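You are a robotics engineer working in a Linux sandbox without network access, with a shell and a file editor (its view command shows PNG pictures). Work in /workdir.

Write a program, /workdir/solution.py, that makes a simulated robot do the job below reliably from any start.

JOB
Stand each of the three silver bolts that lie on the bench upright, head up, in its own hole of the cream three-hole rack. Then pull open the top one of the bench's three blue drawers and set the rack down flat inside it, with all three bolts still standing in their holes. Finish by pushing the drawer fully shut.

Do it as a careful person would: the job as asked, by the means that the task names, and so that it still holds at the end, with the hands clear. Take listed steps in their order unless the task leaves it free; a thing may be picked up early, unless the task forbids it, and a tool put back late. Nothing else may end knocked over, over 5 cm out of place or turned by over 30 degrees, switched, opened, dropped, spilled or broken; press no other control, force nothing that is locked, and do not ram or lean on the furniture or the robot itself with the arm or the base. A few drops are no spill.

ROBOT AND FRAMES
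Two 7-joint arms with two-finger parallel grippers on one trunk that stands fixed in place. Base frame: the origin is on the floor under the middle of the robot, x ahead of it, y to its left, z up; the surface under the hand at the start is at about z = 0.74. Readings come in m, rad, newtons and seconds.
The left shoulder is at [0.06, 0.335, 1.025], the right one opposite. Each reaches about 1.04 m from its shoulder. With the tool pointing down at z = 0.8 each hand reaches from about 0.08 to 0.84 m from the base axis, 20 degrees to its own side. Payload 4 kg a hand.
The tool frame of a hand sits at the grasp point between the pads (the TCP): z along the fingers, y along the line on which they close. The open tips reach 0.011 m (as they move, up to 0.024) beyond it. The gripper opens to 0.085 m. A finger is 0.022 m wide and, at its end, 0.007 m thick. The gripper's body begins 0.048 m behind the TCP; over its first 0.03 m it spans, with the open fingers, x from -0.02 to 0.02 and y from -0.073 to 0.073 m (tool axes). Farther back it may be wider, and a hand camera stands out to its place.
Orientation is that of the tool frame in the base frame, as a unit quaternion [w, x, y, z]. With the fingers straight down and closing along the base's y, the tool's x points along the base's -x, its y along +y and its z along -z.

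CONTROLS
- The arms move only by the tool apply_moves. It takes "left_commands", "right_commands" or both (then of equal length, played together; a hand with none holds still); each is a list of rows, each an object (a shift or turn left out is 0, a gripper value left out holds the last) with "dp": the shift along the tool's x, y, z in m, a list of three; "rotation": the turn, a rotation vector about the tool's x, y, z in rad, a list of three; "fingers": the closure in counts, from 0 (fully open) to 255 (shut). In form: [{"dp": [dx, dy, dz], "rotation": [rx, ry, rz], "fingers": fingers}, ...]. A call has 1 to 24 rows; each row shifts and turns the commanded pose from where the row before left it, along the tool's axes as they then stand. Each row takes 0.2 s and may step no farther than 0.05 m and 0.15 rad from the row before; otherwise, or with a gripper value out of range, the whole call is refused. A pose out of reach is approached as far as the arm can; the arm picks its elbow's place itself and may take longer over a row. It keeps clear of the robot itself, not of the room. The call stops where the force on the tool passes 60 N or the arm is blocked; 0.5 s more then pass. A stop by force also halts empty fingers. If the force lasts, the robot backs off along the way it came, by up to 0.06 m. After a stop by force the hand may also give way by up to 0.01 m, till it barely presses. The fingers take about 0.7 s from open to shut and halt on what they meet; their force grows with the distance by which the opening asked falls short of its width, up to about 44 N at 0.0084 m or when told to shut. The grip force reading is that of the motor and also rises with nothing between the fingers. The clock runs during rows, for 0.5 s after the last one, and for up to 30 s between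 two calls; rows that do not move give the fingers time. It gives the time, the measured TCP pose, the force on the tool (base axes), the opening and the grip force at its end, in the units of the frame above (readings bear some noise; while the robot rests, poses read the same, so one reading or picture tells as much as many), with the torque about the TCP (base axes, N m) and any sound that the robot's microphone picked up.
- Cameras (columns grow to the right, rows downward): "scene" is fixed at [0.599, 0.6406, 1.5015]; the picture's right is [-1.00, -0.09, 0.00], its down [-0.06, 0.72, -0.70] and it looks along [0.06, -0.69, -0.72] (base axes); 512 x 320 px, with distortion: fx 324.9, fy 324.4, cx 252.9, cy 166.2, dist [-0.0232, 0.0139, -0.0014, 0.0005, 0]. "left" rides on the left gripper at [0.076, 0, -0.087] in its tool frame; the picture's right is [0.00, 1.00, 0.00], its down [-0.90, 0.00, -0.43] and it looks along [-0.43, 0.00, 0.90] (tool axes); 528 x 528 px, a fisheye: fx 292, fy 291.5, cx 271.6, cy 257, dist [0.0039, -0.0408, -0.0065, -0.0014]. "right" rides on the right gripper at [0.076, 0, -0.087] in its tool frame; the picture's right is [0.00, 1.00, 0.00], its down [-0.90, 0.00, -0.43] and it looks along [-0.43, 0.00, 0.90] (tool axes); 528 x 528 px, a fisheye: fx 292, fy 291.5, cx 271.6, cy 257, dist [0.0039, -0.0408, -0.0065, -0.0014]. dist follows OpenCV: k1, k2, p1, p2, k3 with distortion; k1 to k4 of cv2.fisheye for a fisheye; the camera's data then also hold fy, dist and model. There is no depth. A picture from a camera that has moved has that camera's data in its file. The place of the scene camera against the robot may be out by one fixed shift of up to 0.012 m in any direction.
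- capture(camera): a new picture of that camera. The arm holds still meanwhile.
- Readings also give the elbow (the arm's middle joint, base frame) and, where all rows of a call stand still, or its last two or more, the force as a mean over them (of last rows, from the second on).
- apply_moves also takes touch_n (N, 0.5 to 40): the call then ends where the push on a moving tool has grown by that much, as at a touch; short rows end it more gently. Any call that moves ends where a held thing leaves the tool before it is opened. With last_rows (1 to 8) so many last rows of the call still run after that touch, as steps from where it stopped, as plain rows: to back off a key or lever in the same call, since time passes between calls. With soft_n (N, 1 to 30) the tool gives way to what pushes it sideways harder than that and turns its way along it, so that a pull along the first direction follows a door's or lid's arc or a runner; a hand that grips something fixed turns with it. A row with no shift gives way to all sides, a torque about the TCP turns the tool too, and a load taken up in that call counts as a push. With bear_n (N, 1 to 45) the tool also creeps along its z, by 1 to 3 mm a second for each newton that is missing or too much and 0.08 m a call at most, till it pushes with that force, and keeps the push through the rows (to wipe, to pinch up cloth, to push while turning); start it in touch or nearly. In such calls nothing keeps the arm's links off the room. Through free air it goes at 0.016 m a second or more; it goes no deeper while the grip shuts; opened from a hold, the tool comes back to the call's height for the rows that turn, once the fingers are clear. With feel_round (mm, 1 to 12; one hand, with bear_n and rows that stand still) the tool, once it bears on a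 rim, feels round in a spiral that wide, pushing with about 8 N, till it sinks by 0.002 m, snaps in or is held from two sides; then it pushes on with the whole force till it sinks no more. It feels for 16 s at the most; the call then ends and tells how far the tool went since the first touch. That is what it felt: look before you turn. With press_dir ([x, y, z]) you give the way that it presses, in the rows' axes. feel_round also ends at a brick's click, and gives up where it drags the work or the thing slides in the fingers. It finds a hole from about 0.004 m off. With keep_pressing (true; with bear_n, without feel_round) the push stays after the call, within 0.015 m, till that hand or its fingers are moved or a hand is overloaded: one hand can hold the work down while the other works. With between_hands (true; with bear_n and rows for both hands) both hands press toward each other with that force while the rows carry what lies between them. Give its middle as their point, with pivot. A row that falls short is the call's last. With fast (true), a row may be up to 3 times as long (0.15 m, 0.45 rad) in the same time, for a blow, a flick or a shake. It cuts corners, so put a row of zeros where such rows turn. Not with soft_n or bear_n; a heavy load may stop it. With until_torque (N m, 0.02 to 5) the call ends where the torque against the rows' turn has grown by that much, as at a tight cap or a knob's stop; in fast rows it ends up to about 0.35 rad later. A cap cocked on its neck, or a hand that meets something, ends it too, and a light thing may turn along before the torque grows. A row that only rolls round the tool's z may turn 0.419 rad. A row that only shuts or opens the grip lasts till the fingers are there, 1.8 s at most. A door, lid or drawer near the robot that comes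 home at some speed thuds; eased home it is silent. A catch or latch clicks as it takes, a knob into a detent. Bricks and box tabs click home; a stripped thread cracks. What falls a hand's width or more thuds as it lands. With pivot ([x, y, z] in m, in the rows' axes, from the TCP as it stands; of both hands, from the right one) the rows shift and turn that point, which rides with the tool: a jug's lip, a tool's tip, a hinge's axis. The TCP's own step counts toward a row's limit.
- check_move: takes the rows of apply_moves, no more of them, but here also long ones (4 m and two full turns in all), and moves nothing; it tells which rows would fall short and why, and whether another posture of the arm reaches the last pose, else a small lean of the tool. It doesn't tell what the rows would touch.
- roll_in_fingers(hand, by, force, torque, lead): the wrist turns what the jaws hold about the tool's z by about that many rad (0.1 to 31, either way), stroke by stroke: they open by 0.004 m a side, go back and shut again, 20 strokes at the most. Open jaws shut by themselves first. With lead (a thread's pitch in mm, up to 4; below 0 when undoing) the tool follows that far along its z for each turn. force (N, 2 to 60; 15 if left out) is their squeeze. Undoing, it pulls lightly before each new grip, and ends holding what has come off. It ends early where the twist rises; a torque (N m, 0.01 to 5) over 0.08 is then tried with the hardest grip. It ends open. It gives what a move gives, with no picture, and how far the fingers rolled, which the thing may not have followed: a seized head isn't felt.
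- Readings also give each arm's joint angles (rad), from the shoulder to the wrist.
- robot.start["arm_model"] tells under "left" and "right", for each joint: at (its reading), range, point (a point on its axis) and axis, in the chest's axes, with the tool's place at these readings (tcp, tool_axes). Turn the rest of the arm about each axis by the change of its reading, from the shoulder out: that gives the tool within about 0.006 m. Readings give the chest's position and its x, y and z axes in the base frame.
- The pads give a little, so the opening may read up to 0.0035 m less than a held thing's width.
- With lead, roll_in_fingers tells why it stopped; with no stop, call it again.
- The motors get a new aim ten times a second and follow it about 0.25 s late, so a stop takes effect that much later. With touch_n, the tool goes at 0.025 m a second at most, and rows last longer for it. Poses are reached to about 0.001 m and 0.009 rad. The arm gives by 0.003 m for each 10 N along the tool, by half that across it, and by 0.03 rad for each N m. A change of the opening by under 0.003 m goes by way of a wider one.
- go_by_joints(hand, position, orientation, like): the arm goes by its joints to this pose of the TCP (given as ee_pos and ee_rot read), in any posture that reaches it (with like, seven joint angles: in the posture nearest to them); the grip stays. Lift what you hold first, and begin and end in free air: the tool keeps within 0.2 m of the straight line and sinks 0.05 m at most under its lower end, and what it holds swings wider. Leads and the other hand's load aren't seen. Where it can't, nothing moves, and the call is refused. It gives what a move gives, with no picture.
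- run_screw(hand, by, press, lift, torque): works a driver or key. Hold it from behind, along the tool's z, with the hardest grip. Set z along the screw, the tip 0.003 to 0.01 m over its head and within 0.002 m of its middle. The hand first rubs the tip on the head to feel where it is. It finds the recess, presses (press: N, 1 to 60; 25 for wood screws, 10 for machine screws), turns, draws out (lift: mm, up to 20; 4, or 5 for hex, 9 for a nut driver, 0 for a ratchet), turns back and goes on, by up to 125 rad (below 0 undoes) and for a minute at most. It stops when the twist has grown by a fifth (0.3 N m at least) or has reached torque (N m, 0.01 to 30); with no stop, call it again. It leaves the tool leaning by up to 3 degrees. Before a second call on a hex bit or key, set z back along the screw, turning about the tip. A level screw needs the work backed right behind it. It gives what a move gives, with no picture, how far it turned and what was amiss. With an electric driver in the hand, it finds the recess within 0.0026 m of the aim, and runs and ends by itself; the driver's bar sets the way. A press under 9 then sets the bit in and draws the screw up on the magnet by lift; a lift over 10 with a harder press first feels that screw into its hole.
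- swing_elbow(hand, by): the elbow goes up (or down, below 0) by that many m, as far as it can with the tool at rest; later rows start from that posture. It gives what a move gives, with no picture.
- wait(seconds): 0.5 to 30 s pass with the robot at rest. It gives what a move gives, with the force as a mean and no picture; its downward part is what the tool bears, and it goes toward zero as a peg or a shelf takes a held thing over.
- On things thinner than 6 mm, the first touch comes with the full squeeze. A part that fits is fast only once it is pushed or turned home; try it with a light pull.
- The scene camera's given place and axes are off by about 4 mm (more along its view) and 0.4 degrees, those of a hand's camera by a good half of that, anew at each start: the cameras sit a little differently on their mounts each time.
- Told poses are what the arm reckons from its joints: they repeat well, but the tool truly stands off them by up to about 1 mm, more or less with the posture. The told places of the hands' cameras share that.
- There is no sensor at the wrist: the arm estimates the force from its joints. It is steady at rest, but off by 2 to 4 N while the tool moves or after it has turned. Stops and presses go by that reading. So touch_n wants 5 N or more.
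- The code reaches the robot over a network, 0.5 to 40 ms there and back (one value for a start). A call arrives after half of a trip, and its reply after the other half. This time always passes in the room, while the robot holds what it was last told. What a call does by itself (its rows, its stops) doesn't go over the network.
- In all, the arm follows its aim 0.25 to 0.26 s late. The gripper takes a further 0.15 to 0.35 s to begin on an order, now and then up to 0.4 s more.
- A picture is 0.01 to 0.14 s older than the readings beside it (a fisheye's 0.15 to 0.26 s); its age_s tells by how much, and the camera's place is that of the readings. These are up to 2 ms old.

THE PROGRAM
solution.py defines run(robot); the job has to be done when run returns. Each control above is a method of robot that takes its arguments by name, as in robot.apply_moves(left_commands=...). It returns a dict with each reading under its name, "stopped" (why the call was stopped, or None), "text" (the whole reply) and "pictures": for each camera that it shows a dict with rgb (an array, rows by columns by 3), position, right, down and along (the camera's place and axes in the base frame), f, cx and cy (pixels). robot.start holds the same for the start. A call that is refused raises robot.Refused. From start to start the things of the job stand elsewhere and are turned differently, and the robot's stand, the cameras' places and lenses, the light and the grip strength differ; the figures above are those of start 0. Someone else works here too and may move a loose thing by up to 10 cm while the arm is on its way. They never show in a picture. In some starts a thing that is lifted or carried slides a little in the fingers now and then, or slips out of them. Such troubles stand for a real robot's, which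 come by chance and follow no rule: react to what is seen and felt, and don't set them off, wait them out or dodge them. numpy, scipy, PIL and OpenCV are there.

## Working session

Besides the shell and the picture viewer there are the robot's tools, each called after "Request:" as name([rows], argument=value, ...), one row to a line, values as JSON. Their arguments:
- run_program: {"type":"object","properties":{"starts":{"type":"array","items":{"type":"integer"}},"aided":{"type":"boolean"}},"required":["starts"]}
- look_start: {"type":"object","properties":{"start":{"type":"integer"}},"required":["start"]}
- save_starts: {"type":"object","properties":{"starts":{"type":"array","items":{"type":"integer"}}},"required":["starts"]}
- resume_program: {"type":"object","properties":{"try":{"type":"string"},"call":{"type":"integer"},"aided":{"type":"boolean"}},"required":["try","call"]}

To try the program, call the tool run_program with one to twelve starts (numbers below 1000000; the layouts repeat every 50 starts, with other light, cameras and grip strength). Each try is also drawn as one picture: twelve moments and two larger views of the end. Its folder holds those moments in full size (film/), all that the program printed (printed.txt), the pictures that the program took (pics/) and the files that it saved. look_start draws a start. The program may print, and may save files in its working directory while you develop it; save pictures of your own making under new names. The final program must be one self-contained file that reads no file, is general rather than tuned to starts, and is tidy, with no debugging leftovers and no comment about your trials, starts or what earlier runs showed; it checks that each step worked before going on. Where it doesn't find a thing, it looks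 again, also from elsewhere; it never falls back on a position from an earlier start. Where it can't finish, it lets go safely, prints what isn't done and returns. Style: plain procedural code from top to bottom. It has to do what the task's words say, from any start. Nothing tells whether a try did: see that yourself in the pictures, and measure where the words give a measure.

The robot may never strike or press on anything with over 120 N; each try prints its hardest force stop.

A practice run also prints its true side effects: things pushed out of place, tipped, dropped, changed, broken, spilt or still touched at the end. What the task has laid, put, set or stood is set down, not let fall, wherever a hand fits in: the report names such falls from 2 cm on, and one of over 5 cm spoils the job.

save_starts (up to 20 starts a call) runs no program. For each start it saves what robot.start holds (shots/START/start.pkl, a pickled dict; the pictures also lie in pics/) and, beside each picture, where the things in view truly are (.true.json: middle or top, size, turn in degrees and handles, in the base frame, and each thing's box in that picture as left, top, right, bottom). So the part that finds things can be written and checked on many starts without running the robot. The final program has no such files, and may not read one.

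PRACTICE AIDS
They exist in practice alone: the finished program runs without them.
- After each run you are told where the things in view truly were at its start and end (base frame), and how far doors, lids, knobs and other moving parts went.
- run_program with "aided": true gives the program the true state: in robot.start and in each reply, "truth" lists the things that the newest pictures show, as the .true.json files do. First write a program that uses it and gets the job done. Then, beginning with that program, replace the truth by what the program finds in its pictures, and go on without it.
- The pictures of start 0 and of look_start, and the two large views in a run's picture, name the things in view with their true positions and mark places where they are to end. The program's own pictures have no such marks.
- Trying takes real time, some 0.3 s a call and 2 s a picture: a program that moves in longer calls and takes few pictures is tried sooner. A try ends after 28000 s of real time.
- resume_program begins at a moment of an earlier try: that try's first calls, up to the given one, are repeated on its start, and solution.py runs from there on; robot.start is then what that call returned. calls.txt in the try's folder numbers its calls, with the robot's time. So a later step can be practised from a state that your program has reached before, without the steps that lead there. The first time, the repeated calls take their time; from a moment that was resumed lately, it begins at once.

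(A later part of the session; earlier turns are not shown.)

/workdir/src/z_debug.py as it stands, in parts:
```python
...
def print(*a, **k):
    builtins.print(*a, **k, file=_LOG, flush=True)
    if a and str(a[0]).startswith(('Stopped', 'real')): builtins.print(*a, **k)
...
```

Request:
run_program(starts=[27,29,31,32,35,36,38,39,20,51,61,78], aided=true)

```text
start 27: the program ran to its end; ended at 213 s after 126 calls; force stops 0; side effects: none; picture: runs/015_start27/film.png
truly, at the start (base frame, m): bolt middle [0.657, -0.18, 0.749], turned -92.0 degrees; first rack hole top [0.784, -0.037, 0.748], turned -104.0 degrees; bolt middle [0.614, -0.414, 0.749], turned -70.0 degrees; second rack hole top [0.866, -0.057, 0.748], turned -104.0 degrees; bolt middle [0.519, -0.433, 0.749], turned 127.0 degrees; third rack hole top [0.949, -0.077, 0.748], turned -104.0 degrees; top bench drawer middle [0.822, -0.185, 0.604], slid to 0.0 (shut 0.0, open 0.42); rotor rack middle [0.866, -0.057, 0.76], turned -104.0 degrees; bare stator core middle [0.634, -0.593, 0.76], turned -144.0 degrees; bare stator core middle [0.754, -0.488, 0.76], turned -57.0 degrees; kitchen scale tare button middle [0.827, -0.353, 0.759], slid to -0.0 (shut 0.0, open 0.002); ball bearing middle [0.499, -0.697, 0.745], turned -1.0 degrees; ball bearing middle [0.569, -0.704, 0.745], turned 131.0 degrees
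truly, at the end (base frame, m): bolt middle [0.736, -0.217, 0.604], turned -101.0 degrees; bolt middle [0.79, -0.158, 0.604], turned -132.0 degrees; bolt middle [0.853, -0.1, 0.604], turned -126.0 degrees; top bench drawer middle [0.822, -0.185, 0.604], slid to -0.0 (shut 0.0, open 0.42); rotor rack middle [0.794, -0.156, 0.587], turned -45.0 degrees; ball bearing middle [0.499, -0.697, 0.745], turned -1.0 degrees; ball bearing middle [0.569, -0.704, 0.745], turned 131.0 degrees; wound stator middle [0.59, -0.873, 0.793], turned -116.0 degrees; end shield middle [0.442, -0.979, 0.755], turned 133.0 degrees; bare stator core middle [0.634, -0.593, 0.76], turned -144.0 degrees; ball bearing middle [0.336, -1.036, 0.745], turned 60.0 degrees
truly, parts that move: top bench drawer slides from 0 (shut) to 420 (open) mm: 0 at the start, 0 to 256.9 on the way, -0 at the end; kitchen scale tare button slides from 0 (shut) to 2 (open) mm: -0 at the start, -0 to -0 on the way, -0 at the end; middle bench drawer slides from 0 (shut) to 420 (open) mm: 0 at the start, 0 to 0 on the way, 0 at the end; bottom bench drawer slides from 0 (shut) to 420 (open) mm: 0 at the start, 0 to 0 on the way, 0 at the end
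real 418 cpu 20

start 29: the program ran to its end; ended at 297 s after 160 calls; force stops 0; side effects: none; picture: runs/015_start29/film.png
truly, at the start (base frame, m): bolt middle [0.576, -0.409, 0.749], turned 26.0 degrees; first rack hole top [0.933, 0.028, 0.748], turned -169.0 degrees; bolt middle [0.642, -0.214, 0.749], turned 124.0 degrees; second rack hole top [0.949, -0.055, 0.748], turned -169.0 degrees; bolt middle [0.704, -0.4, 0.749], turned 93.0 degrees; third rack hole top [0.965, -0.139, 0.748], turned -169.0 degrees; top bench drawer middle [0.928, -0.15, 0.604], slid to 0.0 (shut 0.0, open 0.42); rotor rack middle [0.949, -0.055, 0.76], turned -169.0 degrees
truly, at the end (base frame, m): top bench drawer middle [0.928, -0.15, 0.604], slid to 0.0 (shut 0.0, open 0.42); ball bearing middle [0.605, -0.661, 0.745], turned -1.0 degrees; ball bearing middle [0.442, -1.001, 0.745], turned 60.0 degrees; end shield middle [0.548, -0.944, 0.755], turned 133.0 degrees; ball bearing middle [0.675, -0.668, 0.745], turned 131.0 degrees; wound stator middle [0.696, -0.838, 0.793], turned -116.0 degrees; tester power switch middle [0.424, -1.11, 0.803], turned to 0.0 degrees (shut 0.0, open 90.0)
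truly, parts that move: top bench drawer slides from 0 (shut) to 420 (open) mm: 0 at the start, 0 to 259.3 on the way, 0 at the end; tester power switch turns from 0 (shut) to 90 (open) degrees: 0 at the start, 0 to 0 on the way, 0 at the end; kitchen scale tare button slides from 0 (shut) to 2 (open) mm: -0 at the start, -0 to -0 on the way, -0 at the end; middle bench drawer slides from 0 (shut) to 420 (open) mm: 0 at the start, 0 to 0 on the way, 0 at the end; bottom bench drawer slides from 0 (shut) to 420 (open) mm: 0 at the start, 0 to 0 on the way, 0 at the end
real 553 cpu 28

start 31: the program ran to its end; ended at 279 s after 152 calls; force stops 0; side effects: none; picture: runs/015_start31/film.png
truly, at the start (base frame, m): bolt middle [0.715, -0.33, 0.749], turned 130.0 degrees; first rack hole top [0.84, -0.009, 0.748], turned -63.0 degrees; bolt middle [0.657, -0.223, 0.749], turned 134.0 degrees; second rack hole top [0.916, 0.029, 0.748], turned -63.0 degrees; bolt middle [0.714, -0.092, 0.749], turned 42.0 degrees; third rack hole top [0.992, 0.067, 0.748], turned -63.0 degrees; top bench drawer middle [0.892, -0.114, 0.604], slid to 0.0 (shut 0.0, open 0.42); rotor rack middle [0.916, 0.029, 0.76], turned -63.0 degrees
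truly, at the end (base frame, m): top bench drawer middle [0.892, -0.114, 0.604], slid to 0.0 (shut 0.0, open 0.42); ball bearing middle [0.569, -0.626, 0.745], turned -1.0 degrees; end shield middle [0.513, -0.909, 0.755], turned 133.0 degrees; ball bearing middle [0.407, -0.965, 0.745], turned 60.0 degrees; wound stator middle [0.661, -0.803, 0.793], turned -116.0 degrees; ball bearing middle [0.64, -0.633, 0.745], turned 131.0 degrees; tester power switch middle [0.389, -1.075, 0.803], turned to 0.0 degrees (shut 0.0, open 90.0)
truly, parts that move: top bench drawer slides from 0 (shut) to 420 (open) mm: 0 at the start, 0 to 261.5 on the way, 0 at the end; kitchen scale tare button slides from 0 (shut) to 2 (open) mm: -0 at the start, -0 to -0 on the way, -0 at the end; middle bench drawer slides from 0 (shut) to 420 (open) mm: 0 at the start, 0 to 0 on the way, 0 at the end; tester power switch turns from 0 (shut) to 90 (open) degrees: 0 at the start, 0 to 0 on the way, 0 at the end
real 539 cpu 28

start 32: the program ran to its end; ended at 259 s after 135 calls; force stops 0; side effects: none; picture: runs/015_start32/film.png
truly, at the start (base frame, m): bolt middle [0.499, -0.385, 0.749], turned -46.0 degrees; first rack hole top [0.784, -0.17, 0.748], turned -56.0 degrees; bolt middle [0.588, -0.288, 0.749], turned -140.0 degrees; second rack hole top [0.854, -0.123, 0.748], turned -56.0 degrees; bolt middle [0.636, -0.397, 0.749], turned 38.0 degrees; third rack hole top [0.925, -0.076, 0.748], turned -56.0 degrees; top bench drawer middle [0.857, -0.15, 0.604], slid to 0.0 (shut 0.0, open 0.42); rotor rack middle [0.854, -0.123, 0.76], turned -56.0 degrees; bare stator core middle [0.669, -0.558, 0.76], turned -144.0 degrees
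truly, at the end (base frame, m): top bench drawer middle [0.857, -0.15, 0.604], slid to 0.0 (shut 0.0, open 0.42); ball bearing middle [0.534, -0.661, 0.745], turned -1.0 degrees; end shield middle [0.477, -0.944, 0.755], turned 133.0 degrees; wound stator middle [0.626, -0.838, 0.793], turned -116.0 degrees; ball bearing middle [0.605, -0.668, 0.745], turned 131.0 degrees; ball bearing middle [0.371, -1.001, 0.745], turned 60.0 degrees; tester power switch middle [0.354, -1.11, 0.803], turned to 0.0 degrees (shut 0.0, open 90.0); bare stator core middle [0.669, -0.558, 0.76], turned -144.0 degrees
truly, parts that move: top bench drawer slides from 0 (shut) to 420 (open) mm: 0 at the start, 0 to 260 on the way, 0 at the end; kitchen scale tare button slides from 0 (shut) to 2 (open) mm: -0 at the start, -0 to -0 on the way, -0 at the end; middle bench drawer slides from 0 (shut) to 420 (open) mm: 0 at the start, 0 to 0 on the way, 0 at the end; bottom bench drawer slides from 0 (shut) to 420 (open) mm: 0 at the start, 0 to 0 on the way, 0 at the end; tester power switch turns from 0 (shut) to 90 (open) degrees: 0 at the start, 0 to 0 on the way, 0 at the end
real 481 cpu 24

start 35: the program ran to its end; ended at 280 s after 167 calls; force stops 0; side effects: none; picture: runs/015_start35/film.png
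truly, at the start (base frame, m): bolt middle [0.819, -0.021, 0.749], turned 157.0 degrees; first rack hole top [0.944, -0.046, 0.748], turned 135.0 degrees; bolt middle [0.695, -0.24, 0.749], turned 67.0 degrees; second rack hole top [0.884, -0.106, 0.748], turned 135.0 degrees; bolt middle [0.749, -0.084, 0.749], turned -167.0 degrees; third rack hole top [0.824, -0.166, 0.748], turned 135.0 degrees; top bench drawer middle [0.928, -0.079, 0.604], slid to 0.0 (shut 0.0, open 0.42); rotor rack middle [0.884, -0.106, 0.76], turned 135.0 degrees
truly, at the end (base frame, m): top bench drawer middle [0.928, -0.079, 0.604], slid to -0.0 (shut 0.0, open 0.42); ball bearing middle [0.442, -0.93, 0.745], turned 60.0 degrees; end shield middle [0.548, -0.873, 0.755], turned 133.0 degrees; tester power switch middle [0.424, -1.039, 0.803], turned to 0.0 degrees (shut 0.0, open 90.0); ball bearing middle [0.605, -0.59, 0.745], turned -1.0 degrees; bare stator core middle [0.202, -1.022, 0.76], turned 0.0 degrees; wound stator middle [0.696, -0.767, 0.793], turned -116.0 degrees; ball bearing middle [0.675, -0.598, 0.745], turned 131.0 degrees
truly, parts that move: top bench drawer slides from 0 (shut) to 420 (open) mm: 0 at the start, 0 to 261.2 on the way, -0 at the end; kitchen scale tare button slides from 0 (shut) to 2 (open) mm: -0 at the start, -0 to -0 on the way, -0 at the end; middle bench drawer slides from 0 (shut) to 420 (open) mm: 0 at the start, 0 to 0 on the way, 0 at the end; bottom bench drawer slides from 0 (shut) to 420 (open) mm: 0 at the start, 0 to 0 on the way, 0 at the end; tester power switch turns from 0 (shut) to 90 (open) degrees: 0 at the start, 0 to 0 on the way, 0 at the end
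real 522 cpu 23

start 36: the program ran to its end; ended at 272 s after 150 calls; force stops 0; side effects: none; picture: runs/015_start36/film.png
truly, at the start (base frame, m): bolt middle [0.567, -0.284, 0.749], turned -24.0 degrees; first rack hole top [0.874, -0.257, 0.748], turned 42.0 degrees; bolt middle [0.675, -0.272, 0.749], turned 47.0 degrees; second rack hole top [0.817, -0.194, 0.748], turned 42.0 degrees; bolt middle [0.646, -0.363, 0.749], turned -176.0 degrees; third rack hole top [0.761, -0.13, 0.748], turned 42.0 degrees; top bench drawer middle [0.892, -0.185, 0.604], slid to 0.0 (shut 0.0, open 0.42); rotor rack middle [0.817, -0.194, 0.76], turned 42.0 degrees
truly, at the end (base frame, m): bolt middle [0.924, -0.097, 0.604], turned 126.0 degrees; bolt middle [0.863, -0.163, 0.604], turned -89.0 degrees; bolt middle [0.806, -0.22, 0.604], turned -71.0 degrees; top bench drawer middle [0.892, -0.185, 0.604], slid to 0.0 (shut 0.0, open 0.42); rotor rack middle [0.863, -0.159, 0.587], turned 136.0 degrees; ball bearing middle [0.569, -0.697, 0.745], turned -1.0 degrees; ball bearing middle [0.64, -0.704, 0.745], turned 131.0 degrees; end shield middle [0.513, -0.979, 0.755], turned 133.0 degrees; wound stator middle [0.661, -0.873, 0.793], turned -116.0 degrees; ball bearing middle [0.407, -1.036, 0.745], turned 60.0 degrees
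truly, parts that move: top bench drawer slides from 0 (shut) to 420 (open) mm: 0 at the start, 0 to 260 on the way, 0 at the end; kitchen scale tare button slides from 0 (shut) to 2 (open) mm: -0 at the start, -0 to -0 on the way, -0 at the end; middle bench drawer slides from 0 (shut) to 420 (open) mm: 0 at the start, 0 to 0 on the way, 0 at the end; bottom bench drawer slides from 0 (shut) to 420 (open) mm: 0 at the start, 0 to 0 on the way, 0 at the end
real 507 cpu 26

start 38: the program ran to its end; ended at 300 s after 160 calls; force stops 0; side effects: none; picture: runs/015_start38/film.png
truly, at the start (base frame, m): bolt middle [0.815, -0.109, 0.749], turned 14.0 degrees; first rack hole top [0.944, -0.117, 0.748], turned 135.0 degrees; bolt middle [0.877, -0.035, 0.749], turned -38.0 degrees; second rack hole top [0.884, -0.177, 0.748], turned 135.0 degrees; bolt middle [0.686, -0.419, 0.749], turned -177.0 degrees; third rack hole top [0.824, -0.237, 0.748], turned 135.0 degrees; top bench drawer middle [0.928, -0.15, 0.604], slid to 0.0 (shut 0.0, open 0.42); rotor rack middle [0.884, -0.177, 0.76], turned 135.0 degrees
truly, at the end (base frame, m): bolt middle [0.955, -0.064, 0.604], turned 159.0 degrees; bolt middle [0.894, -0.123, 0.604], turned 156.0 degrees; bolt middle [0.834, -0.182, 0.604], turned -179.0 degrees; top bench drawer middle [0.928, -0.15, 0.604], slid to -0.0 (shut 0.0, open 0.42); rotor rack middle [0.898, -0.123, 0.587], turned 135.0 degrees; ball bearing middle [0.605, -0.661, 0.745], turned -1.0 degrees; ball bearing middle [0.442, -1.001, 0.745], turned 60.0 degrees; end shield middle [0.548, -0.944, 0.755], turned 133.0 degrees; ball bearing middle [0.675, -0.668, 0.745], turned 131.0 degrees; wound stator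 middle [0.696, -0.838, 0.793], turned -116.0 degrees; tester power switch middle [0.424, -1.11, 0.803], turned to 0.0 degrees (shut 0.0, open 90.0)
truly, parts that move: top bench drawer slides from 0 (shut) to 420 (open) mm: 0 at the start, 0 to 259.1 on the way, -0 at the end; kitchen scale tare button slides from 0 (shut) to 2 (open) mm: -0 at the start, -0 to -0 on the way, -0 at the end; middle bench drawer slides from 0 (shut) to 420 (open) mm: 0 at the start, 0 to 0 on the way, 0 at the end; tester power switch turns from 0 (shut) to 90 (open) degrees: 0 at the start, 0 to 0 on the way, 0 at the end
real 555 cpu 25

start 39: the program ran to its end; ended at 281 s after 155 calls; force stops 0; side effects: none; picture: runs/015_start39/film.png
truly, at the start (base frame, m): bolt middle [0.523, -0.447, 0.749], turned 117.0 degrees; first rack hole top [0.91, -0.148, 0.748], turned 55.0 degrees; bolt middle [0.691, -0.175, 0.749], turned -93.0 degrees; second rack hole top [0.84, -0.099, 0.748], turned 55.0 degrees; bolt middle [0.529, -0.341, 0.749], turned 63.0 degrees; third rack hole top [0.77, -0.05, 0.748], turned 55.0 degrees; top bench drawer middle [0.857, -0.15, 0.604], slid to 0.0 (shut 0.0, open 0.42); rotor rack middle [0.84, -0.099, 0.76], turned 55.0 degrees; bare stator core middle [0.669, -0.558, 0.76], turned -144.0 degrees; bare stator core middle [0.789, -0.452, 0.76], turned -57.0 degrees; ball bearing middle [0.534, -0.661, 0.745], turned -1.0 degrees; kitchen scale tare button middle [0.862, -0.317, 0.759], slid to -0.0 (shut 0.0, open 0.002); ball bearing middle [0.605, -0.668, 0.745], turned 131.0 degrees
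truly, at the end (base frame, m): top bench drawer middle [0.857, -0.15, 0.604], slid to -0.0 (shut 0.0, open 0.42); ball bearing middle [0.534, -0.661, 0.745], turned -1.0 degrees; end shield middle [0.477, -0.944, 0.755], turned 133.0 degrees; wound stator middle [0.626, -0.838, 0.793], turned -116.0 degrees; ball bearing middle [0.605, -0.668, 0.745], turned 131.0 degrees; ball bearing middle [0.371, -1.001, 0.745], turned 60.0 degrees; tester power switch middle [0.354, -1.11, 0.803], turned to 0.0 degrees (shut 0.0, open 90.0); bare stator core middle [0.669, -0.558, 0.76], turned -144.0 degrees
truly, parts that move: top bench drawer slides from 0 (shut) to 420 (open) mm: 0 at the start, 0 to 260.1 on the way, -0 at the end; kitchen scale tare button slides from 0 (shut) to 2 (open) mm: -0 at the start, -0 to -0 on the way, -0 at the end; tester power switch turns from 0 (shut) to 90 (open) degrees: 0 at the start, 0 to 0 on the way, 0 at the end
real 537 cpu 27

start 20: the program ran to its end; ended at 254 s after 135 calls; force stops 0; side effects: none; picture: runs/015_start20/film.png
truly, at the start (base frame, m): bolt middle [0.533, -0.427, 0.749], turned 12.0 degrees; first rack hole top [0.793, -0.167, 0.748], turned -8.0 degrees; bolt middle [0.661, -0.235, 0.749], turned 134.0 degrees; second rack hole top [0.805, -0.083, 0.748], turned -8.0 degrees; bolt middle [0.56, -0.222, 0.749], turned -12.0 degrees; third rack hole top [0.818, 0.001, 0.748], turned -8.0 degrees; top bench drawer middle [0.892, -0.114, 0.604], slid to 0.0 (shut 0.0, open 0.42); rotor rack middle [0.805, -0.083, 0.76], turned -8.0 degrees
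truly, at the end (base frame, m): top bench drawer middle [0.892, -0.114, 0.604], slid to -0.0 (shut 0.0, open 0.42); ball bearing middle [0.569, -0.626, 0.745], turned -1.0 degrees; end shield middle [0.513, -0.909, 0.755], turned 133.0 degrees; ball bearing middle [0.407, -0.965, 0.745], turned 60.0 degrees; wound stator middle [0.661, -0.803, 0.793], turned -116.0 degrees; ball bearing middle [0.64, -0.633, 0.745], turned 131.0 degrees; tester power switch middle [0.389, -1.075, 0.803], turned to 0.0 degrees (shut 0.0, open 90.0)
truly, parts that move: top bench drawer slides from 0 (shut) to 420 (open) mm: 0 at the start, 0 to 259.4 on the way, -0 at the end; kitchen scale tare button slides from 0 (shut) to 2 (open) mm: -0 at the start, -0 to -0 on the way, -0 at the end; middle bench drawer slides from 0 (shut) to 420 (open) mm: 0 at the start, 0 to 0 on the way, 0 at the end; bottom bench drawer slides from 0 (shut) to 420 (open) mm: 0 at the start, 0 to 0 on the way, 0 at the end; tester power switch turns from 0 (shut) to 90 (open) degrees: 0 at the start, 0 to 0 on the way, 0 at the end
real 493 cpu 26

start 51: the program ran to its end; ended at 353 s after 204 calls; force stops 0; side effects: none; picture: runs/015_start51/film.png
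truly, at the start (base frame, m): bolt middle [0.769, 0.245, 0.749], turned 4.0 degrees; first rack hole top [0.718, 0.712, 0.748], turned 143.0 degrees; bolt middle [0.652, 0.466, 0.749], turned 52.0 degrees; second rack hole top [0.666, 0.644, 0.748], turned 143.0 degrees; bolt middle [0.753, 0.154, 0.749], turned -68.0 degrees; third rack hole top [0.615, 0.576, 0.748], turned 143.0 degrees; top bench drawer middle [0.762, 0.55, 0.604], slid to 0.0 (shut 0.0, open 0.42); rotor rack middle [0.666, 0.644, 0.76], turned 143.0 degrees
truly, at the end (base frame, m): bolt middle [0.716, 0.707, 0.777], turned -131.0 degrees; first rack hole top [0.718, 0.711, 0.748], turned 143.0 degrees; bolt middle [0.664, 0.64, 0.777], turned -155.0 degrees; second rack hole top [0.666, 0.644, 0.748], turned 143.0 degrees; bolt middle [0.616, 0.573, 0.777], turned -138.0 degrees; third rack hole top [0.615, 0.576, 0.748], turned 143.0 degrees; top bench drawer middle [0.762, 0.55, 0.604], slid to 0.0 (shut 0.0, open 0.42); rotor rack middle [0.666, 0.644, 0.76], turned 143.0 degrees
truly, parts that move: top bench drawer slides from 0 (shut) to 420 (open) mm: 0 at the start, 0 to 0.1 on the way, 0 at the end; kitchen scale tare button slides from 0 (shut) to 2 (open) mm: -0 at the start, -0 to -0 on the way, -0 at the end; middle bench drawer slides from 0 (shut) to 420 (open) mm: 0 at the start, 0 to 0 on the way, 0 at the end; near winder fixture plate slides from 0 (shut) to 120 (open) mm: 0 at the start, 0 to 0 on the way, 0 at the end; bottom bench drawer slides from 0 (shut) to 420 (open) mm: 0 at the start, 0 to 0 on the way, 0 at the end
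Stopped: the drawer would not open. Not done: open the top drawer; set the rack in the drawer; shut the drawer.
real 644 cpu 37

start 61: the program ran to its end; ended at 292 s after 175 calls; force stops 0; side effects: none; picture: runs/015_start61/film.png
truly, at the start (base frame, m): bolt middle [0.419, -0.57, 0.749], turned -115.0 degrees; first rack hole top [0.597, -0.655, 0.748], turned -109.0 degrees; bolt middle [0.222, -0.685, 0.749], turned 80.0 degrees; second rack hole top [0.678, -0.682, 0.748], turned -109.0 degrees; bolt middle [0.176, -0.584, 0.749], turned 129.0 degrees; third rack hole top [0.759, -0.709, 0.748], turned -109.0 degrees; top bench drawer middle [0.55, -0.712, 0.604], slid to 0.0 (shut 0.0, open 0.42); rotor rack middle [0.678, -0.682, 0.76], turned -109.0 degrees; kitchen scale tare button middle [0.435, -0.834, 0.759], slid to -0.0 (shut 0.0, open 0.002); kitchen scale middle [0.49, -0.92, 0.749], turned 180.0 degrees; bare stator core middle [0.288, -0.878, 0.76], turned -102.0 degrees
truly, at the end (base frame, m): bolt middle [0.46, -0.672, 0.604], turned -164.0 degrees; bolt middle [0.63, -0.669, 0.604], turned 134.0 degrees; top bench drawer middle [0.55, -0.712, 0.604], slid to -0.0 (shut 0.0, open 0.42); rotor rack middle [0.549, -0.671, 0.587], turned -90.0 degrees; kitchen scale tare button middle [0.435, -0.834, 0.759], slid to -0.0 (shut 0.0, open 0.002); bare stator core middle [0.288, -0.878, 0.76], turned -102.0 degrees; bare stator core middle [0.128, -0.868, 0.76], turned 171.0 degrees; kitchen scale middle [0.49, -0.92, 0.749], turned 180.0 degrees
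truly, parts that move: top bench drawer slides from 0 (shut) to 420 (open) mm: 0 at the start, 0 to 258.3 on the way, -0 at the end; kitchen scale tare button slides from 0 (shut) to 2 (open) mm: -0 at the start, -0 to -0 on the way, -0 at the end; middle bench drawer slides from 0 (shut) to 420 (open) mm: 0 at the start, 0 to 0 on the way, 0 at the end; bottom bench drawer slides from 0 (shut) to 420 (open) mm: 0 at the start, 0 to 0 on the way, 0 at the end
real 566 cpu 33

start 78: the program ran to its end; ended at 411 s after 207 calls; force stops 0; side effects: none; picture: runs/015_start78/film.png
truly, at the start (base frame, m): bolt middle [0.751, 0.065, 0.749], turned 19.0 degrees; first rack hole top [0.546, 0.305, 0.748], turned -51.0 degrees; bolt middle [0.92, -0.03, 0.749], turned -31.0 degrees; second rack hole top [0.612, 0.358, 0.748], turned -51.0 degrees; bolt middle [0.751, 0.184, 0.749], turned -132.0 degrees; third rack hole top [0.679, 0.411, 0.748], turned -51.0 degrees; top bench drawer middle [0.751, 0.256, 0.604], slid to 0.0 (shut 0.0, open 0.42); rotor rack middle [0.612, 0.358, 0.76], turned -51.0 degrees; marker pen middle [0.668, 0.548, 0.749], turned -127.0 degrees
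truly, at the end (base frame, m): top bench drawer middle [0.751, 0.256, 0.604], slid to 0.0 (shut 0.0, open 0.42)
truly, parts that move: top bench drawer slides from 0 (shut) to 420 (open) mm: 0 at the start, 0 to 258 on the way, 0 at the end; kitchen scale tare button slides from 0 (shut) to 2 (open) mm: -0 at the start, -0 to -0 on the way, -0 at the end; middle bench drawer slides from 0 (shut) to 420 (open) mm: 0 at the start, 0 to 0 on the way, 0 at the end; bottom bench drawer slides from 0 (shut) to 420 (open) mm: 0 at the start, 0 to 0 on the way, 0 at the end
real 687 cpu 40
```

```bash
cd /workdir && ./ev.sh 15; grep -n "DRAWERERR\|spot_drawer\|fit_drawer" runs/015_start51/log.txt | cut -c1-200; awk '/>slide_drawer/{f=1} f' runs/015_start51/log.txt | cut -c1-330 | head -30
```

```text
20: S in S in S in D G D | v23
27: S in S in S in D G D | v21
29: S rackerr2.8@v12 in S in S in D B G G D thud | v26
31: B G S in S in S in D G D thud | v24
32: S in S in S in D P G D P thud P | v22
35: S in F S in F S in D G D | v24
36: S S in S in S in D G D | v24
38: S in S P in F S in D G D | v23
39: S in S in S takefail@v17 S in D P G D P | v25
51: S takefail@v9 S short@94.3 sinkfail in S P in S in F S in D P D P D P D P D P Stopped: the drawer would not open. Not done: open the top d | v28
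61: S in S in S in F S in D G D | v29
78: S in F S in F S takefail@v24 S in D P G D P | v31
2:   0.0 spot_drawer (v2 v3 v4) [0.6683 0.6472 0.74 0.919] -> [0.5428 0.5464 0 0.0193] 
5:       DRAWERERR v5 [-0.7826 0.544] 0.0 0.0
6:  19.7 fit_drawer v5 [0.5428 0.5464 0 0.0193] -> [0.5478 0.5495 0 0.0008] 
 280.5 >slide_drawer  0.26
 280.5  park  right -> None 
 282.3  set_fingers  left 0.032 -> 0.0324 
 293.4  change_posture  left ([0.4961 0.5615 0.6842 -1.57 0.3 0.9] ..5.. [0.2478 0.5586 0.6753 -1.57 0.3 0.9] [0.2478 0.5586 0.7353 -1.57 0.3 0.9]) -> True 
 295.9  move  left ([0.5431 0.5506 0.6486 -1.57 0.3 0.9]) {'touch_n': 9} -> True  at [0.5434 0.5513 0.6487 -1.571 0.3009 0.8979] F [0.5, 0.6, 0.7] q [-0.86, 1.28, 0.0, 1.97, -2.12, 0.99, -1.83] [None]
 297.0  set_fingers  left 0 -> 0.0168 
 298.2  set_fingers  left 0.032 -> 0.032 
 299.3 <slide_drawer -> None 
 299.3 >slide_drawer  0.26
 299.3  park  right -> None 
 299.3  set_fingers  left 0.032 -> 0.032 
 304.4  change_posture  left ([0.4961 0.5615 0.6842 -1.57 0.3 0.9] ..5.. [0.2478 0.5586 0.6753 -1.57 0.3 0.9] [0.2478 0.5586 0.7353 -1.57 0.3 0.9]) -> True 
 306.9  move  left ([0.5431 0.5506 0.6486 -1.57 0.3 0.9]) {'touch_n': 9} -> True  at [0.5436 0.5502 0.6485 -1.573 0.3047 0.8969] F [-0.9, -0.6, 0.7] q [-0.87, 1.28, -0.02, 1.97, -2.11, 0.97, -1.83] [None]
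 308.1  set_fingers  left 0 -> 0.0168 
 309.0  set_fingers  left 0.032 -> 0.032 
 310.1 <slide_drawer -> None 
 310.1 >slide_drawer  0.26
 310.1  park  right -> None 
 310.1  set_fingers  left 0.032 -> 0.032 
 315.3  change_posture  left ([0.4961 0.5615 0.6842 -1.57 0.3 0.9] ..5.. [0.2478 0.5586 0.6753 -1.57 0.3 0.9] [0.2478 0.5586 0.7353 -1.57 0.3 0.9]) -> True 
 317.8  move  left ([0.5431 0.5506 0.6486 -1.57 0.3 0.9]) {'touch_n': 9} -> True  at [0.5433 0.5504 0.6489 -1.571 0.2997 0.903] F [-1.2, -0.7, 0.3] q [-0.88, 1.28, -0.02, 1.98, -2.12, 0.98, -1.81] [None]
 319.1  set_fingers  left 0 -> 0.0164 
 320.3  set_fingers  left 0.032 -> 0.032 
 321.6 <slide_drawer -> None 
 321.6 >slide_drawer  0.26
 321.6  park  right -> None 
 321.6  set_fingers  left 0.032 -> 0.032 
 326.9  change_posture  left ([0.4961 0.5615 0.6842 -1.57 0.3 0.9] ..5.. [0.2478 0.5586 0.6753 -1.57 0.3 0.9] [0.2478 0.5586 0.7353 -1.57 0.3 0.9]) -> True 
 329.5  move  left ([0.5431 0.5506 0.6486 -1.57 0.3 0.9]) {'touch_n': 9} -> True  at [0.5432 0.5497 0.6486 -1.569 0.3023 0.9014] F [0.7, 0.9, 1.3] q [-0.87, 1.28, -0.02, 1.98, -2.13, 0.98, -1.81] [None]
 330.7  set_fingers  left 0 -> 0.0164 
```

View /workdir/runs/015_start51/film.png

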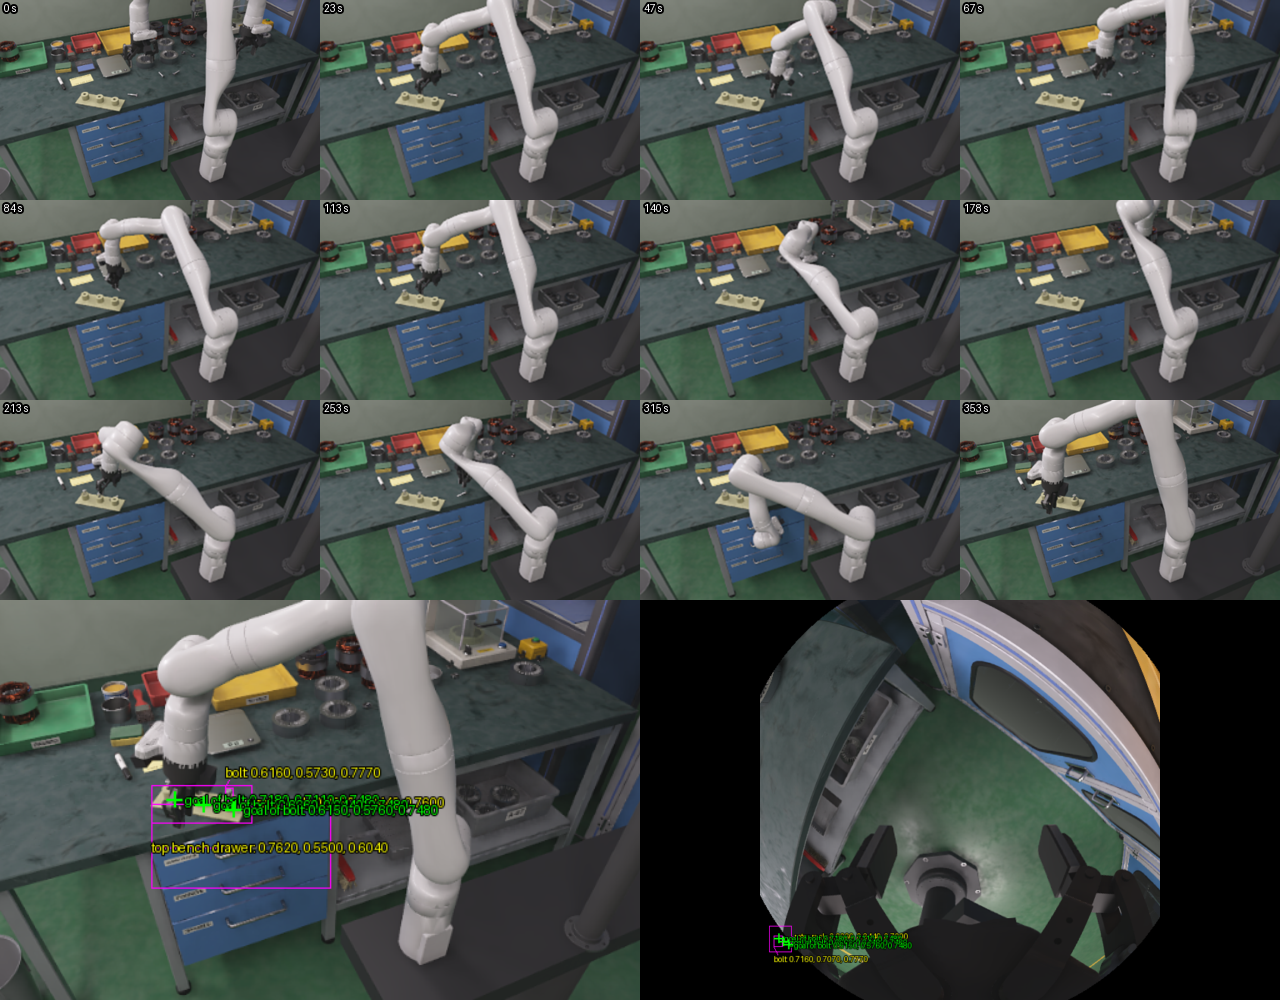

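```bash
cd /workdir && cat src/f_plan.py; awk '/^ +(8[0-9]|9[0-9]|10[0-9])\./' runs/015_start51/log.txt | cut -c1-420
```

```text
# ---------------------------------------------------------------- room for the hand and the arm

def inward(w):
    """The level direction into the bench."""
    return turn(UP * w.bench[3])[:, 0]


def depth(w, points):
    """How far points lie behind the shut top drawer's handle."""
    return to_local(w.bench, points)[..., 0]


def block(place, xs, ys, zs, rounding=0.0):
    """An upright box (middle, yaw, half sizes, rounding) from its bounds in a thing's frame."""
    bounds = np.array([xs, ys, zs], float)
    return np.r_[to_base(place, bounds.mean(axis=1)), place[3], np.ptp(bounds, axis=1) / 2, rounding]


def rack_blocks(w):
    plate = block(w.rack, (-PLATE[0], PLATE[0]), (-PLATE[1], PLATE[1]), (0, PLATE[2]), 0.002)
    bosses = [block(w.rack, (x, x), (0, 0), (0, BOSS_TOP), BOSS_RADIUS + 0.002) for x in HOLES_X]
    bolts = [block(w.rack, (x, x), (0, 0), (0, PLATE[2] + 2 * BOLT_HALF + 0.003), 0.018)
             for x, filled in zip(HOLES_X, w.filled) if filled]
    return [plate] + bosses + bolts


def obstacles(w, without=None):
    """Boxes round all that the hands must keep off. The back of the bench counts as full of things."""
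    if w.bench is None:
        return np.array([block(np.zeros(4), (-2, 2), (-2, 2), (0, BENCH_Z + 0.1))])
    strip = BENCH_STRIP
    if without is not None:
        strip = max(strip, depth(w, without[:3]) + 0.045)
    whole, wide = (-1.6, 1.6), (-FRONT_HALF, FRONT_HALF)
    drawer = np.r_[to_base(w.bench, (-w.pulled, 0, 0)), w.bench[3]]
    boxes = [block(w.bench, (BENCH_EDGE, 1), whole, (FRONT_TOP, BENCH_Z), 0.004),
             block(w.bench, (strip, 1), whole, (BENCH_Z, BENCH_Z + 0.042)),
             block(w.bench, (BENCH_STRIP + 0.16, 1), whole, (BENCH_Z, BENCH_Z + 0.12)),
             block(w.bench, (FRONT_X, 1), whole, (0, FRONT_TOP)),
             block(w.bench, (-0.01, 1), wide, (0, DRAWER_FLOOR - 0.05)),
             block(drawer, (FRONT_X, FRONT_BACK), wide, (DRAWER_FLOOR, FRONT_TOP + 0.004), 0.004),
             block(drawer, (FRONT_X, 1), wide, (DRAWER_FLOOR - 0.02, DRAWER_FLOOR)),
             block(drawer, (0, 0), (-HANDLE_HALF, HANDLE_HALF), (HANDLE_Z - 0.005, HANDLE_Z + 0.005), 0.005)]
    boxes += [block(drawer, (FRONT_BACK, 1), (y, y), (DRAWER_FLOOR, DRAWER_WALL + 0.004), 0.006)
              for y in (-DRAWER_HALF, DRAWER_HALF)]
    boxes += [block(bolt, (-BOLT_NECK, BOLT_NECK), (0, 0), (-0.005, 0.01), 0.011)
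              for bolt in w.bolts if bolt is not without]
    return np.array(boxes + ([] if w.rack is without else rack_blocks(w)))


def gap_to(boxes, balls):
    """The least distance between any ball and any box."""
    dx, dy, dz = np.moveaxis(balls[:, None, :3] - boxes[:, :3], -1, 0)
    cos, sin = np.cos(boxes[:, 3]), np.sin(boxes[:, 3])
    x, y, z = (np.maximum(np.abs(d) - boxes[:, 4 + k], 0)
               for k, d in enumerate((dx * cos + dy * sin, dy * cos - dx * sin, dz)))
    return (np.hypot(np.maximum(np.hypot(x, y) - boxes[:, 7], 0), z) - balls[:, 3:]).min()


def clearance(boxes, balls, poses):
    """The least distance from the boxes of balls that ride with the tool through some poses."""
    return gap_to(boxes, np.vstack([balls_at(pose, balls) for pose in poses]))


def arm_at(w, hand, angles):
    """The TCP, the tool's axes, and a point on and the direction of each joint's axis."""
    model = w.arm[hand]
    axes, origin, points, directions = np.eye(3), w.chest, np.empty((7, 3)), np.empty((7, 3))
    for k in range(7):
        points[k], directions[k] = axes @ model["point"][k] + origin, axes @ model["axis"][k]
        axes = axes @ turn(model["axis"][k] * (angles[k] - model["at"][k]))
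        origin = points[k] - axes @ model["point"][k]
    return axes @ model["tcp"] + origin, axes @ model["tool_axes"].T, points, directions


def shoulder(w, hand):
    return w.chest + w.arm[hand]["point"][0] * (1, 1, 0)


def outward(w, hand, point):
    return bearing(point[:3] - shoulder(w, hand))


def stretch(w, hand, point):
    """The level distance of a point from a shoulder."""
    return np.linalg.norm(point[:2] - shoulder(w, hand)[:2])


def leverage(w, hand, pose):
    """How far out the weight of a hand and its load bears on the shoulder."""
    return stretch(w, hand, backed(pose, HAND_LENGTH / 2))


def hands_by_distance(w, point):
    return sorted(HANDS, key=lambda hand: stretch(w, hand, point))


def to_wrist(w, hand, pose):
    return backed(pose, HAND_LENGTH)[:3] - shoulder(w, hand)


def in_reach(w, hand, *poses):
    return all(0.29 < np.linalg.norm(to_wrist(w, hand, pose)) < UPPER_ARM + FOREARM - 0.01 for pose in poses)


def eased(w, hand, pose):
    """The pose moved level, toward or away from the shoulder, until the arm is neither stretched nor folded."""
    wrist = to_wrist(w, hand, pose)
    level = np.linalg.norm(wrist[:2])
    wanted = np.clip(level, 0.36, np.sqrt(max(EASY_REACH ** 2 - wrist[2] ** 2, 0.16)))
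    return shifted(pose, wrist * (1, 1, 0) * (wanted / level - 1))


def path_through(poses, step=0.045):
    """The poses with as many others between them as it takes for each step to fit into one row."""
    path = [poses[0]]
    for pose in poses[1:]:
        start = path[-1]
        change = np.r_[pose[:3] - start[:3], wrap(pose[3:] - start[3:])]
        swing = np.hypot(abs(change[3]) + abs(change[5]), change[4])
        count = int(np.ceil(max(np.linalg.norm(change[:3]) / step, swing / 0.14)))
        path += [start + change * (k + 1) / count for k in range(count)]
    return path


def slack_along(w, hand, angles, poses, needed):
    """How far (in rad) the arm stays from its limits if it follows poses by the least joint motion."""
    limits, room = w.arm[hand]["range"], obstacles(w)
    trunk = np.array([block(np.zeros(4), (-0.09, 0.16), (-0.46, 0.46), (0.675, 0.74)),
                      block(np.zeros(4), (-0.06, -0.06), (0, 0), (0, 2), 0.035)]
                     + [block(np.r_[shoulder(w, h), 0], (0, 0), (0, 0), (-0.3, 0.05), 0.05) for h in HANDS])
    angles, slack = np.array(angles, float), np.inf
    for pose in path_through(poses):
        wanted = axes_of(pose)
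        for _ in range(8):
            tcp, axes, points, directions = arm_at(w, hand, angles)
            error = np.r_[pose[:3] - tcp, np.cross(axes.T, wanted.T).sum(axis=0) / 2]
            if np.abs(error).max() < 0.001:
                break
            jacobian = np.c_[np.cross(directions, tcp - points), directions]
            angles += jacobian @ np.linalg.solve(jacobian.T @ jacobian + 1e-4 * np.eye(6), error)
        else:
            return -1
        links = np.c_[[points[3], (points[3] + points[4]) / 2, points[4], points[5], points[6], tcp], np.full(6, 0.05)]
        slack = min(slack, (angles - limits[:, 0]).min(), (limits[:, 1] - angles).min(),
                    10 * gap_to(trunk, links) - 0.3, 10 * gap_to(room, links[:3]) - 0.1)
        if slack < needed:
            break
    return slack


def postures(w, hand, pose):
    """Joint angles that give a pose, with the elbow at several places in the upper half of its circle."""
    mirror = np.diag([1, 1 if hand == "left" else -1, 1])
    wrist, tool = mirror @ to_wrist(w, hand, pose), mirror @ axes_of(pose) @ mirror @ turn(UP * np.pi)
    length, ahead = np.linalg.norm(wrist), unit(wrist)
    raised = np.arccos(min((UPPER_ARM ** 2 + length ** 2 - FOREARM ** 2) / (2 * UPPER_ARM * length), 0.9999))
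    for swivel in (0.01, -0.4, 0.4, -0.8, 0.8, -1.15):
        upper = turn(ahead * swivel) @ turn(unit(np.cross(ahead, UP)) * raised) @ ahead
        arm = np.r_[bearing(upper), np.arccos(upper[2])]
        axes = Rotation.from_euler("ZY", arm).as_matrix()
        lower = axes.T @ unit(wrist - UPPER_ARM * upper)
        elbow = np.r_[bearing(lower), np.arccos(lower[2])]
        axes = axes @ Rotation.from_euler("ZY", elbow).as_matrix()
        joints = Rotation.from_matrix(axes.T @ tool).as_euler("ZYZ")
        for last in (joints, wrap(joints * (1, -1, 1) + (np.pi, 0, np.pi))):
            if abs(last[0]) < 2.2:
                yield np.r_[arm * (-1, 1), elbow, last]


def overhead(w, hand, pose):
    """A pose in free air above the given one."""
    return eased(w, hand, shifted(pose, UP * max(FREE_AIR - pose[2], 0)))


def fresh_start(w, hand, poses):
    """The best posture overhead from which the arm can come down and follow the poses, or None."""
    if not in_reach(w, hand, *poses):
        return None
    top, best, choice = overhead(w, hand, poses[0]), 0.18, None
    for angles in postures(w, hand, top):
        slack = slack_along(w, hand, angles, [top, *poses], best)
        if slack > best:
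            best, choice = slack + 0.05, angles
        if best > 0.45:
            break
    return choice


def routes(w, hand, start, goal, balls, boxes, inland=False):
    """Ways from one pose to another, each as low as it can be while it keeps the balls off the boxes.

    Inland ways bend away from the bench's edge.
    """
    change = np.r_[goal[:3] - start[:3], wrap(goal[3:] - start[3:])]
    ends = clearance(boxes, balls, [start, goal])
    swings = [change[3]] + [change[3] - np.sign(change[3]) * 2 * np.pi] * int(abs(change[3]) > 1)
    timings = [[(0.5, 0.5, 0.5)] if np.abs(change).max() > 0.15 else []]
    if np.abs(change[4:]).max() > 0.3:
        timings += [[(0.25, 0.5, 0), (0.5, 1, 0)], [(0.5, 0, 1), (0.75, 0.5, 1)]]
    for swing, timing in itertools.product(swings, timings):
        between = [start + np.r_[change[:3], swing, change[4:]] * np.repeat(shares, (3, 1, 2)) for shares in timing]
        if inland:
            between = [shifted(pose, inward(w) * max(INLAND - depth(w, pose[:3]), 0)) for pose in between]
        for height in np.arange(min(start[2], goal[2]), max(start[2], goal[2], FREE_AIR) + 0.02, 0.02):
            way = [shifted(pose, UP * max(height - pose[2], 0)) for pose in (start, *between, goal)]
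            way[1:-1] = [eased(w, hand, pose) for pose in way[1:-1]]
            if inland and any(depth(w, pose[:3]) < BENCH_EDGE + 0.03 for pose in way[1:-1]):
                break
            if clearance(boxes, balls, path_through(way, 0.015)) > min(0.02, ends - 0.002 + 0.1 * len(between)):
                if clearance(boxes, balls, path_through([start, *way, goal], 0.015)) > min(ends - 0.002, 0.005):
                    yield way + [goal]
                break
  87.8  see_rack  v13 -> True 
  94.3   move  left ([0.7005 0.7024 0.8241 0.5261 1.309 0]) 0.025 -> False  at [0.7016 0.702 0.8353 0.5252 1.302 0.0122] F [0.4, 0.0, -0.6] q [0.21, 2.2, 1.98, 1.86, -3.06, 1.11, 0.82] [None]
  95.3  sink_bolt  left [0.7005 0.7024 0.8241 0.5261 1.309 0] [0.7005 0.7024 0.7998 0.5261 1.309 0] [0.6832 0.6924 0.8448 0.5261 1.309 0] -> False 
  99.1  see_rack  v14 -> True 
 106.0   move  left ([0.7128 0.6929 0.7998 1.327 1.309 0]) 0.002 {'touch_n': 6} -> True  at [0.7131 0.6936 0.7997 1.329 1.307 -0.0057] F [-0.7, 0.3, 0.8] q [0.41, 2.01, 1.89, 1.26, -1.14, 0.71, -0.99] [None]
 107.3   set_fingers  left 0.028 -> 0.0283 
 108.5  sink_bolt  left [0.7128 0.6929 0.8241 1.327 1.309 0] [0.7128 0.6929 0.7998 1.327 1.309 0] [0.708 0.6735 0.8448 1.327 1.309 0] -> True 
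 108.5 <stand_bolt -> None 
 108.5 >inspect_rack 
 108.5  park  right -> None 
```

```bash
cd /workdir && awk '/^ +(5[0-9]|6[0-9]|7[0-9]|8[0-9])\./' runs/015_start51/log.txt | cut -c1-300; grep -h " q \[" runs/01[235]_start*/log.txt | python3 -c "
import sys,re,numpy as np
Q=np.array([eval(re.search(r' q (\[.*?\])',l).group(1)) for l in sys.stdin])
print(len(Q), np.percentile(abs(Q[:,1]),[50,90,95,99,100]))
print(np.sort(abs(Q[:,1]))[-20:])"; head -c 1500 runs/015_start51/calls.txt
```

```text
  50.1  take  left [0.6463 0.4593 0.7674 4.065 -0.19 0] 0.01 -> False 
  50.1 <stand_bolt -> None 
  50.1 >inspect_rack 
  50.1  park  right -> None 
  51.6  set_fingers  left 0.0853 -> 0.0848 
  57.5  see_rack  v10 0.4 -> True 
  57.5  standing_bolts v10 [0.6672 0.6448 0.74 0.9229] -> (False False False) 
  57.5 <inspect_rack -> v10 
  57.5 >survey_bolts  v10 0.85
  57.5  find_bolts  v10 [0.6353 0.6278 0.9875] 0.33 0.85 -> ()  cpu 2.3
  57.5  park  right -> None 
  57.5  set_fingers  left 0.0853 -> 0.0848 
  62.5  find_bolts  v11 [0.6077 0.4561 1.043] 0.33 0.85 -> ([0.6252 0.395 0.747 4.166 0.07] [0.7712 0.2471 0.747 3.232 0.07] [0.7556 0.1548 0.747 1.97 0.07])  cpu 2.3
  62.5 <survey_bolts -> None  cpu 4.8
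  62.5 >stand_bolt  left [0.6252 0.395 0.747 4.166 0.07] [0.6206 0.3874 0.7674 4.166 -0.19 0] 0.032
  62.5  park  right -> None 
  66.6  set_fingers  left 0.032 -> 0.032 
  71.9  find_bolts  v12 [0.6252 0.395 0.747 4.166 0.07] 0.06 0.78 -> ([0.6244 0.394 0.747 4.17 0.07]) 
  76.0   move  left ([0.6198 0.3864 0.7674 4.17 -0.19 0]) {'touch_n': 7} -> True  at [0.6204 0.387 0.7675 -2.115 -0.192 -0.0021] F [-0.3, -1.0, -1.3] q [0.18, 0.87, 0.32, 1.55, -0.13, 0.65, 2.24] [None]
  77.4   set_fingers  left 0 -> 0.0096 
  77.4  take  left [0.6198 0.3864 0.7674 4.17 -0.19 0] 0.01 -> True 
  87.8  see_rack  v13 -> True 
448 [1.28   1.52   1.61   1.7818 2.2   ]
[1.62 1.62 1.63 1.64 1.65 1.65 1.67 1.69 1.7  1.72 1.74 1.75 1.75 1.75
 1.75 1.81 1.82 1.86 2.01 2.2 ]
1 8.7 s apply_moves
2 10.6 s apply_moves
3 16.0 s apply_moves
4 18.6 s apply_moves
5 19.7 s wait
6 19.7 s capture
7 22.9 s apply_moves
8 24.1 s wait
9 24.1 s capture
10 27.2 s apply_moves
11 28.4 s wait
12 28.4 s capture
13 32.6 s apply_moves
14 33.7 s wait
15 33.8 s capture
16 37.5 s apply_moves
17 41.3 s apply_moves
18 42.4 s wait
19 42.5 s capture
20 44.0 s apply_moves
21 44.9 s apply_moves
22 46.7 s apply_moves
23 47.8 s apply_moves
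24 49.1 s apply_moves
25 50.1 s apply_moves
26 51.6 s apply_moves
27 56.4 s apply_moves
28 57.5 s wait
29 57.5 s capture
30 61.4 s apply_moves
31 62.5 s wait
32 62.5 s capture
33 66.6 s apply_moves
34 70.8 s apply_moves
35 71.9 s wait
36 72.0 s capture
37 73.4 s apply_moves
38 74.3 s apply_moves
39 76.0 s apply_moves
40 77.4 s apply_moves
41 78.3 s apply_moves
42 83.8 s apply_moves
43 86.7 s apply_moves
44 87.8 s wait
45 87.8 s capture
46 92.1 s apply_moves
47 93.0 s apply_moves
48 94.3 s wait
49 95.3 s apply_moves
50 98.0 s apply_moves
51 99.1 s wait
52 99.2 s capture
53 100.6 s apply_moves
54 101.3 s apply_moves
55 102.1 s apply_moves
56 102.8 s apply_moves
57 106.0 s apply_moves
58 107.3 s apply_moves
59 108.5 s apply_moves
60 110.0 s apply_moves
61 113.4 s apply_moves
62 114.5 s wait
63 114.5 s capture
64 119.0 s apply_moves
65 120.1 s wait
66 120.1 s capture
67 124.5 s apply_moves
68 125.4 s apply_moves
69 132.4 s go_by_joints
70 133.5 s apply_moves
71 134.7 s wait
72 134.7 s capture
73 135.9 s apply_moves
74 136.8 s apply_moves
75 137.6 
```

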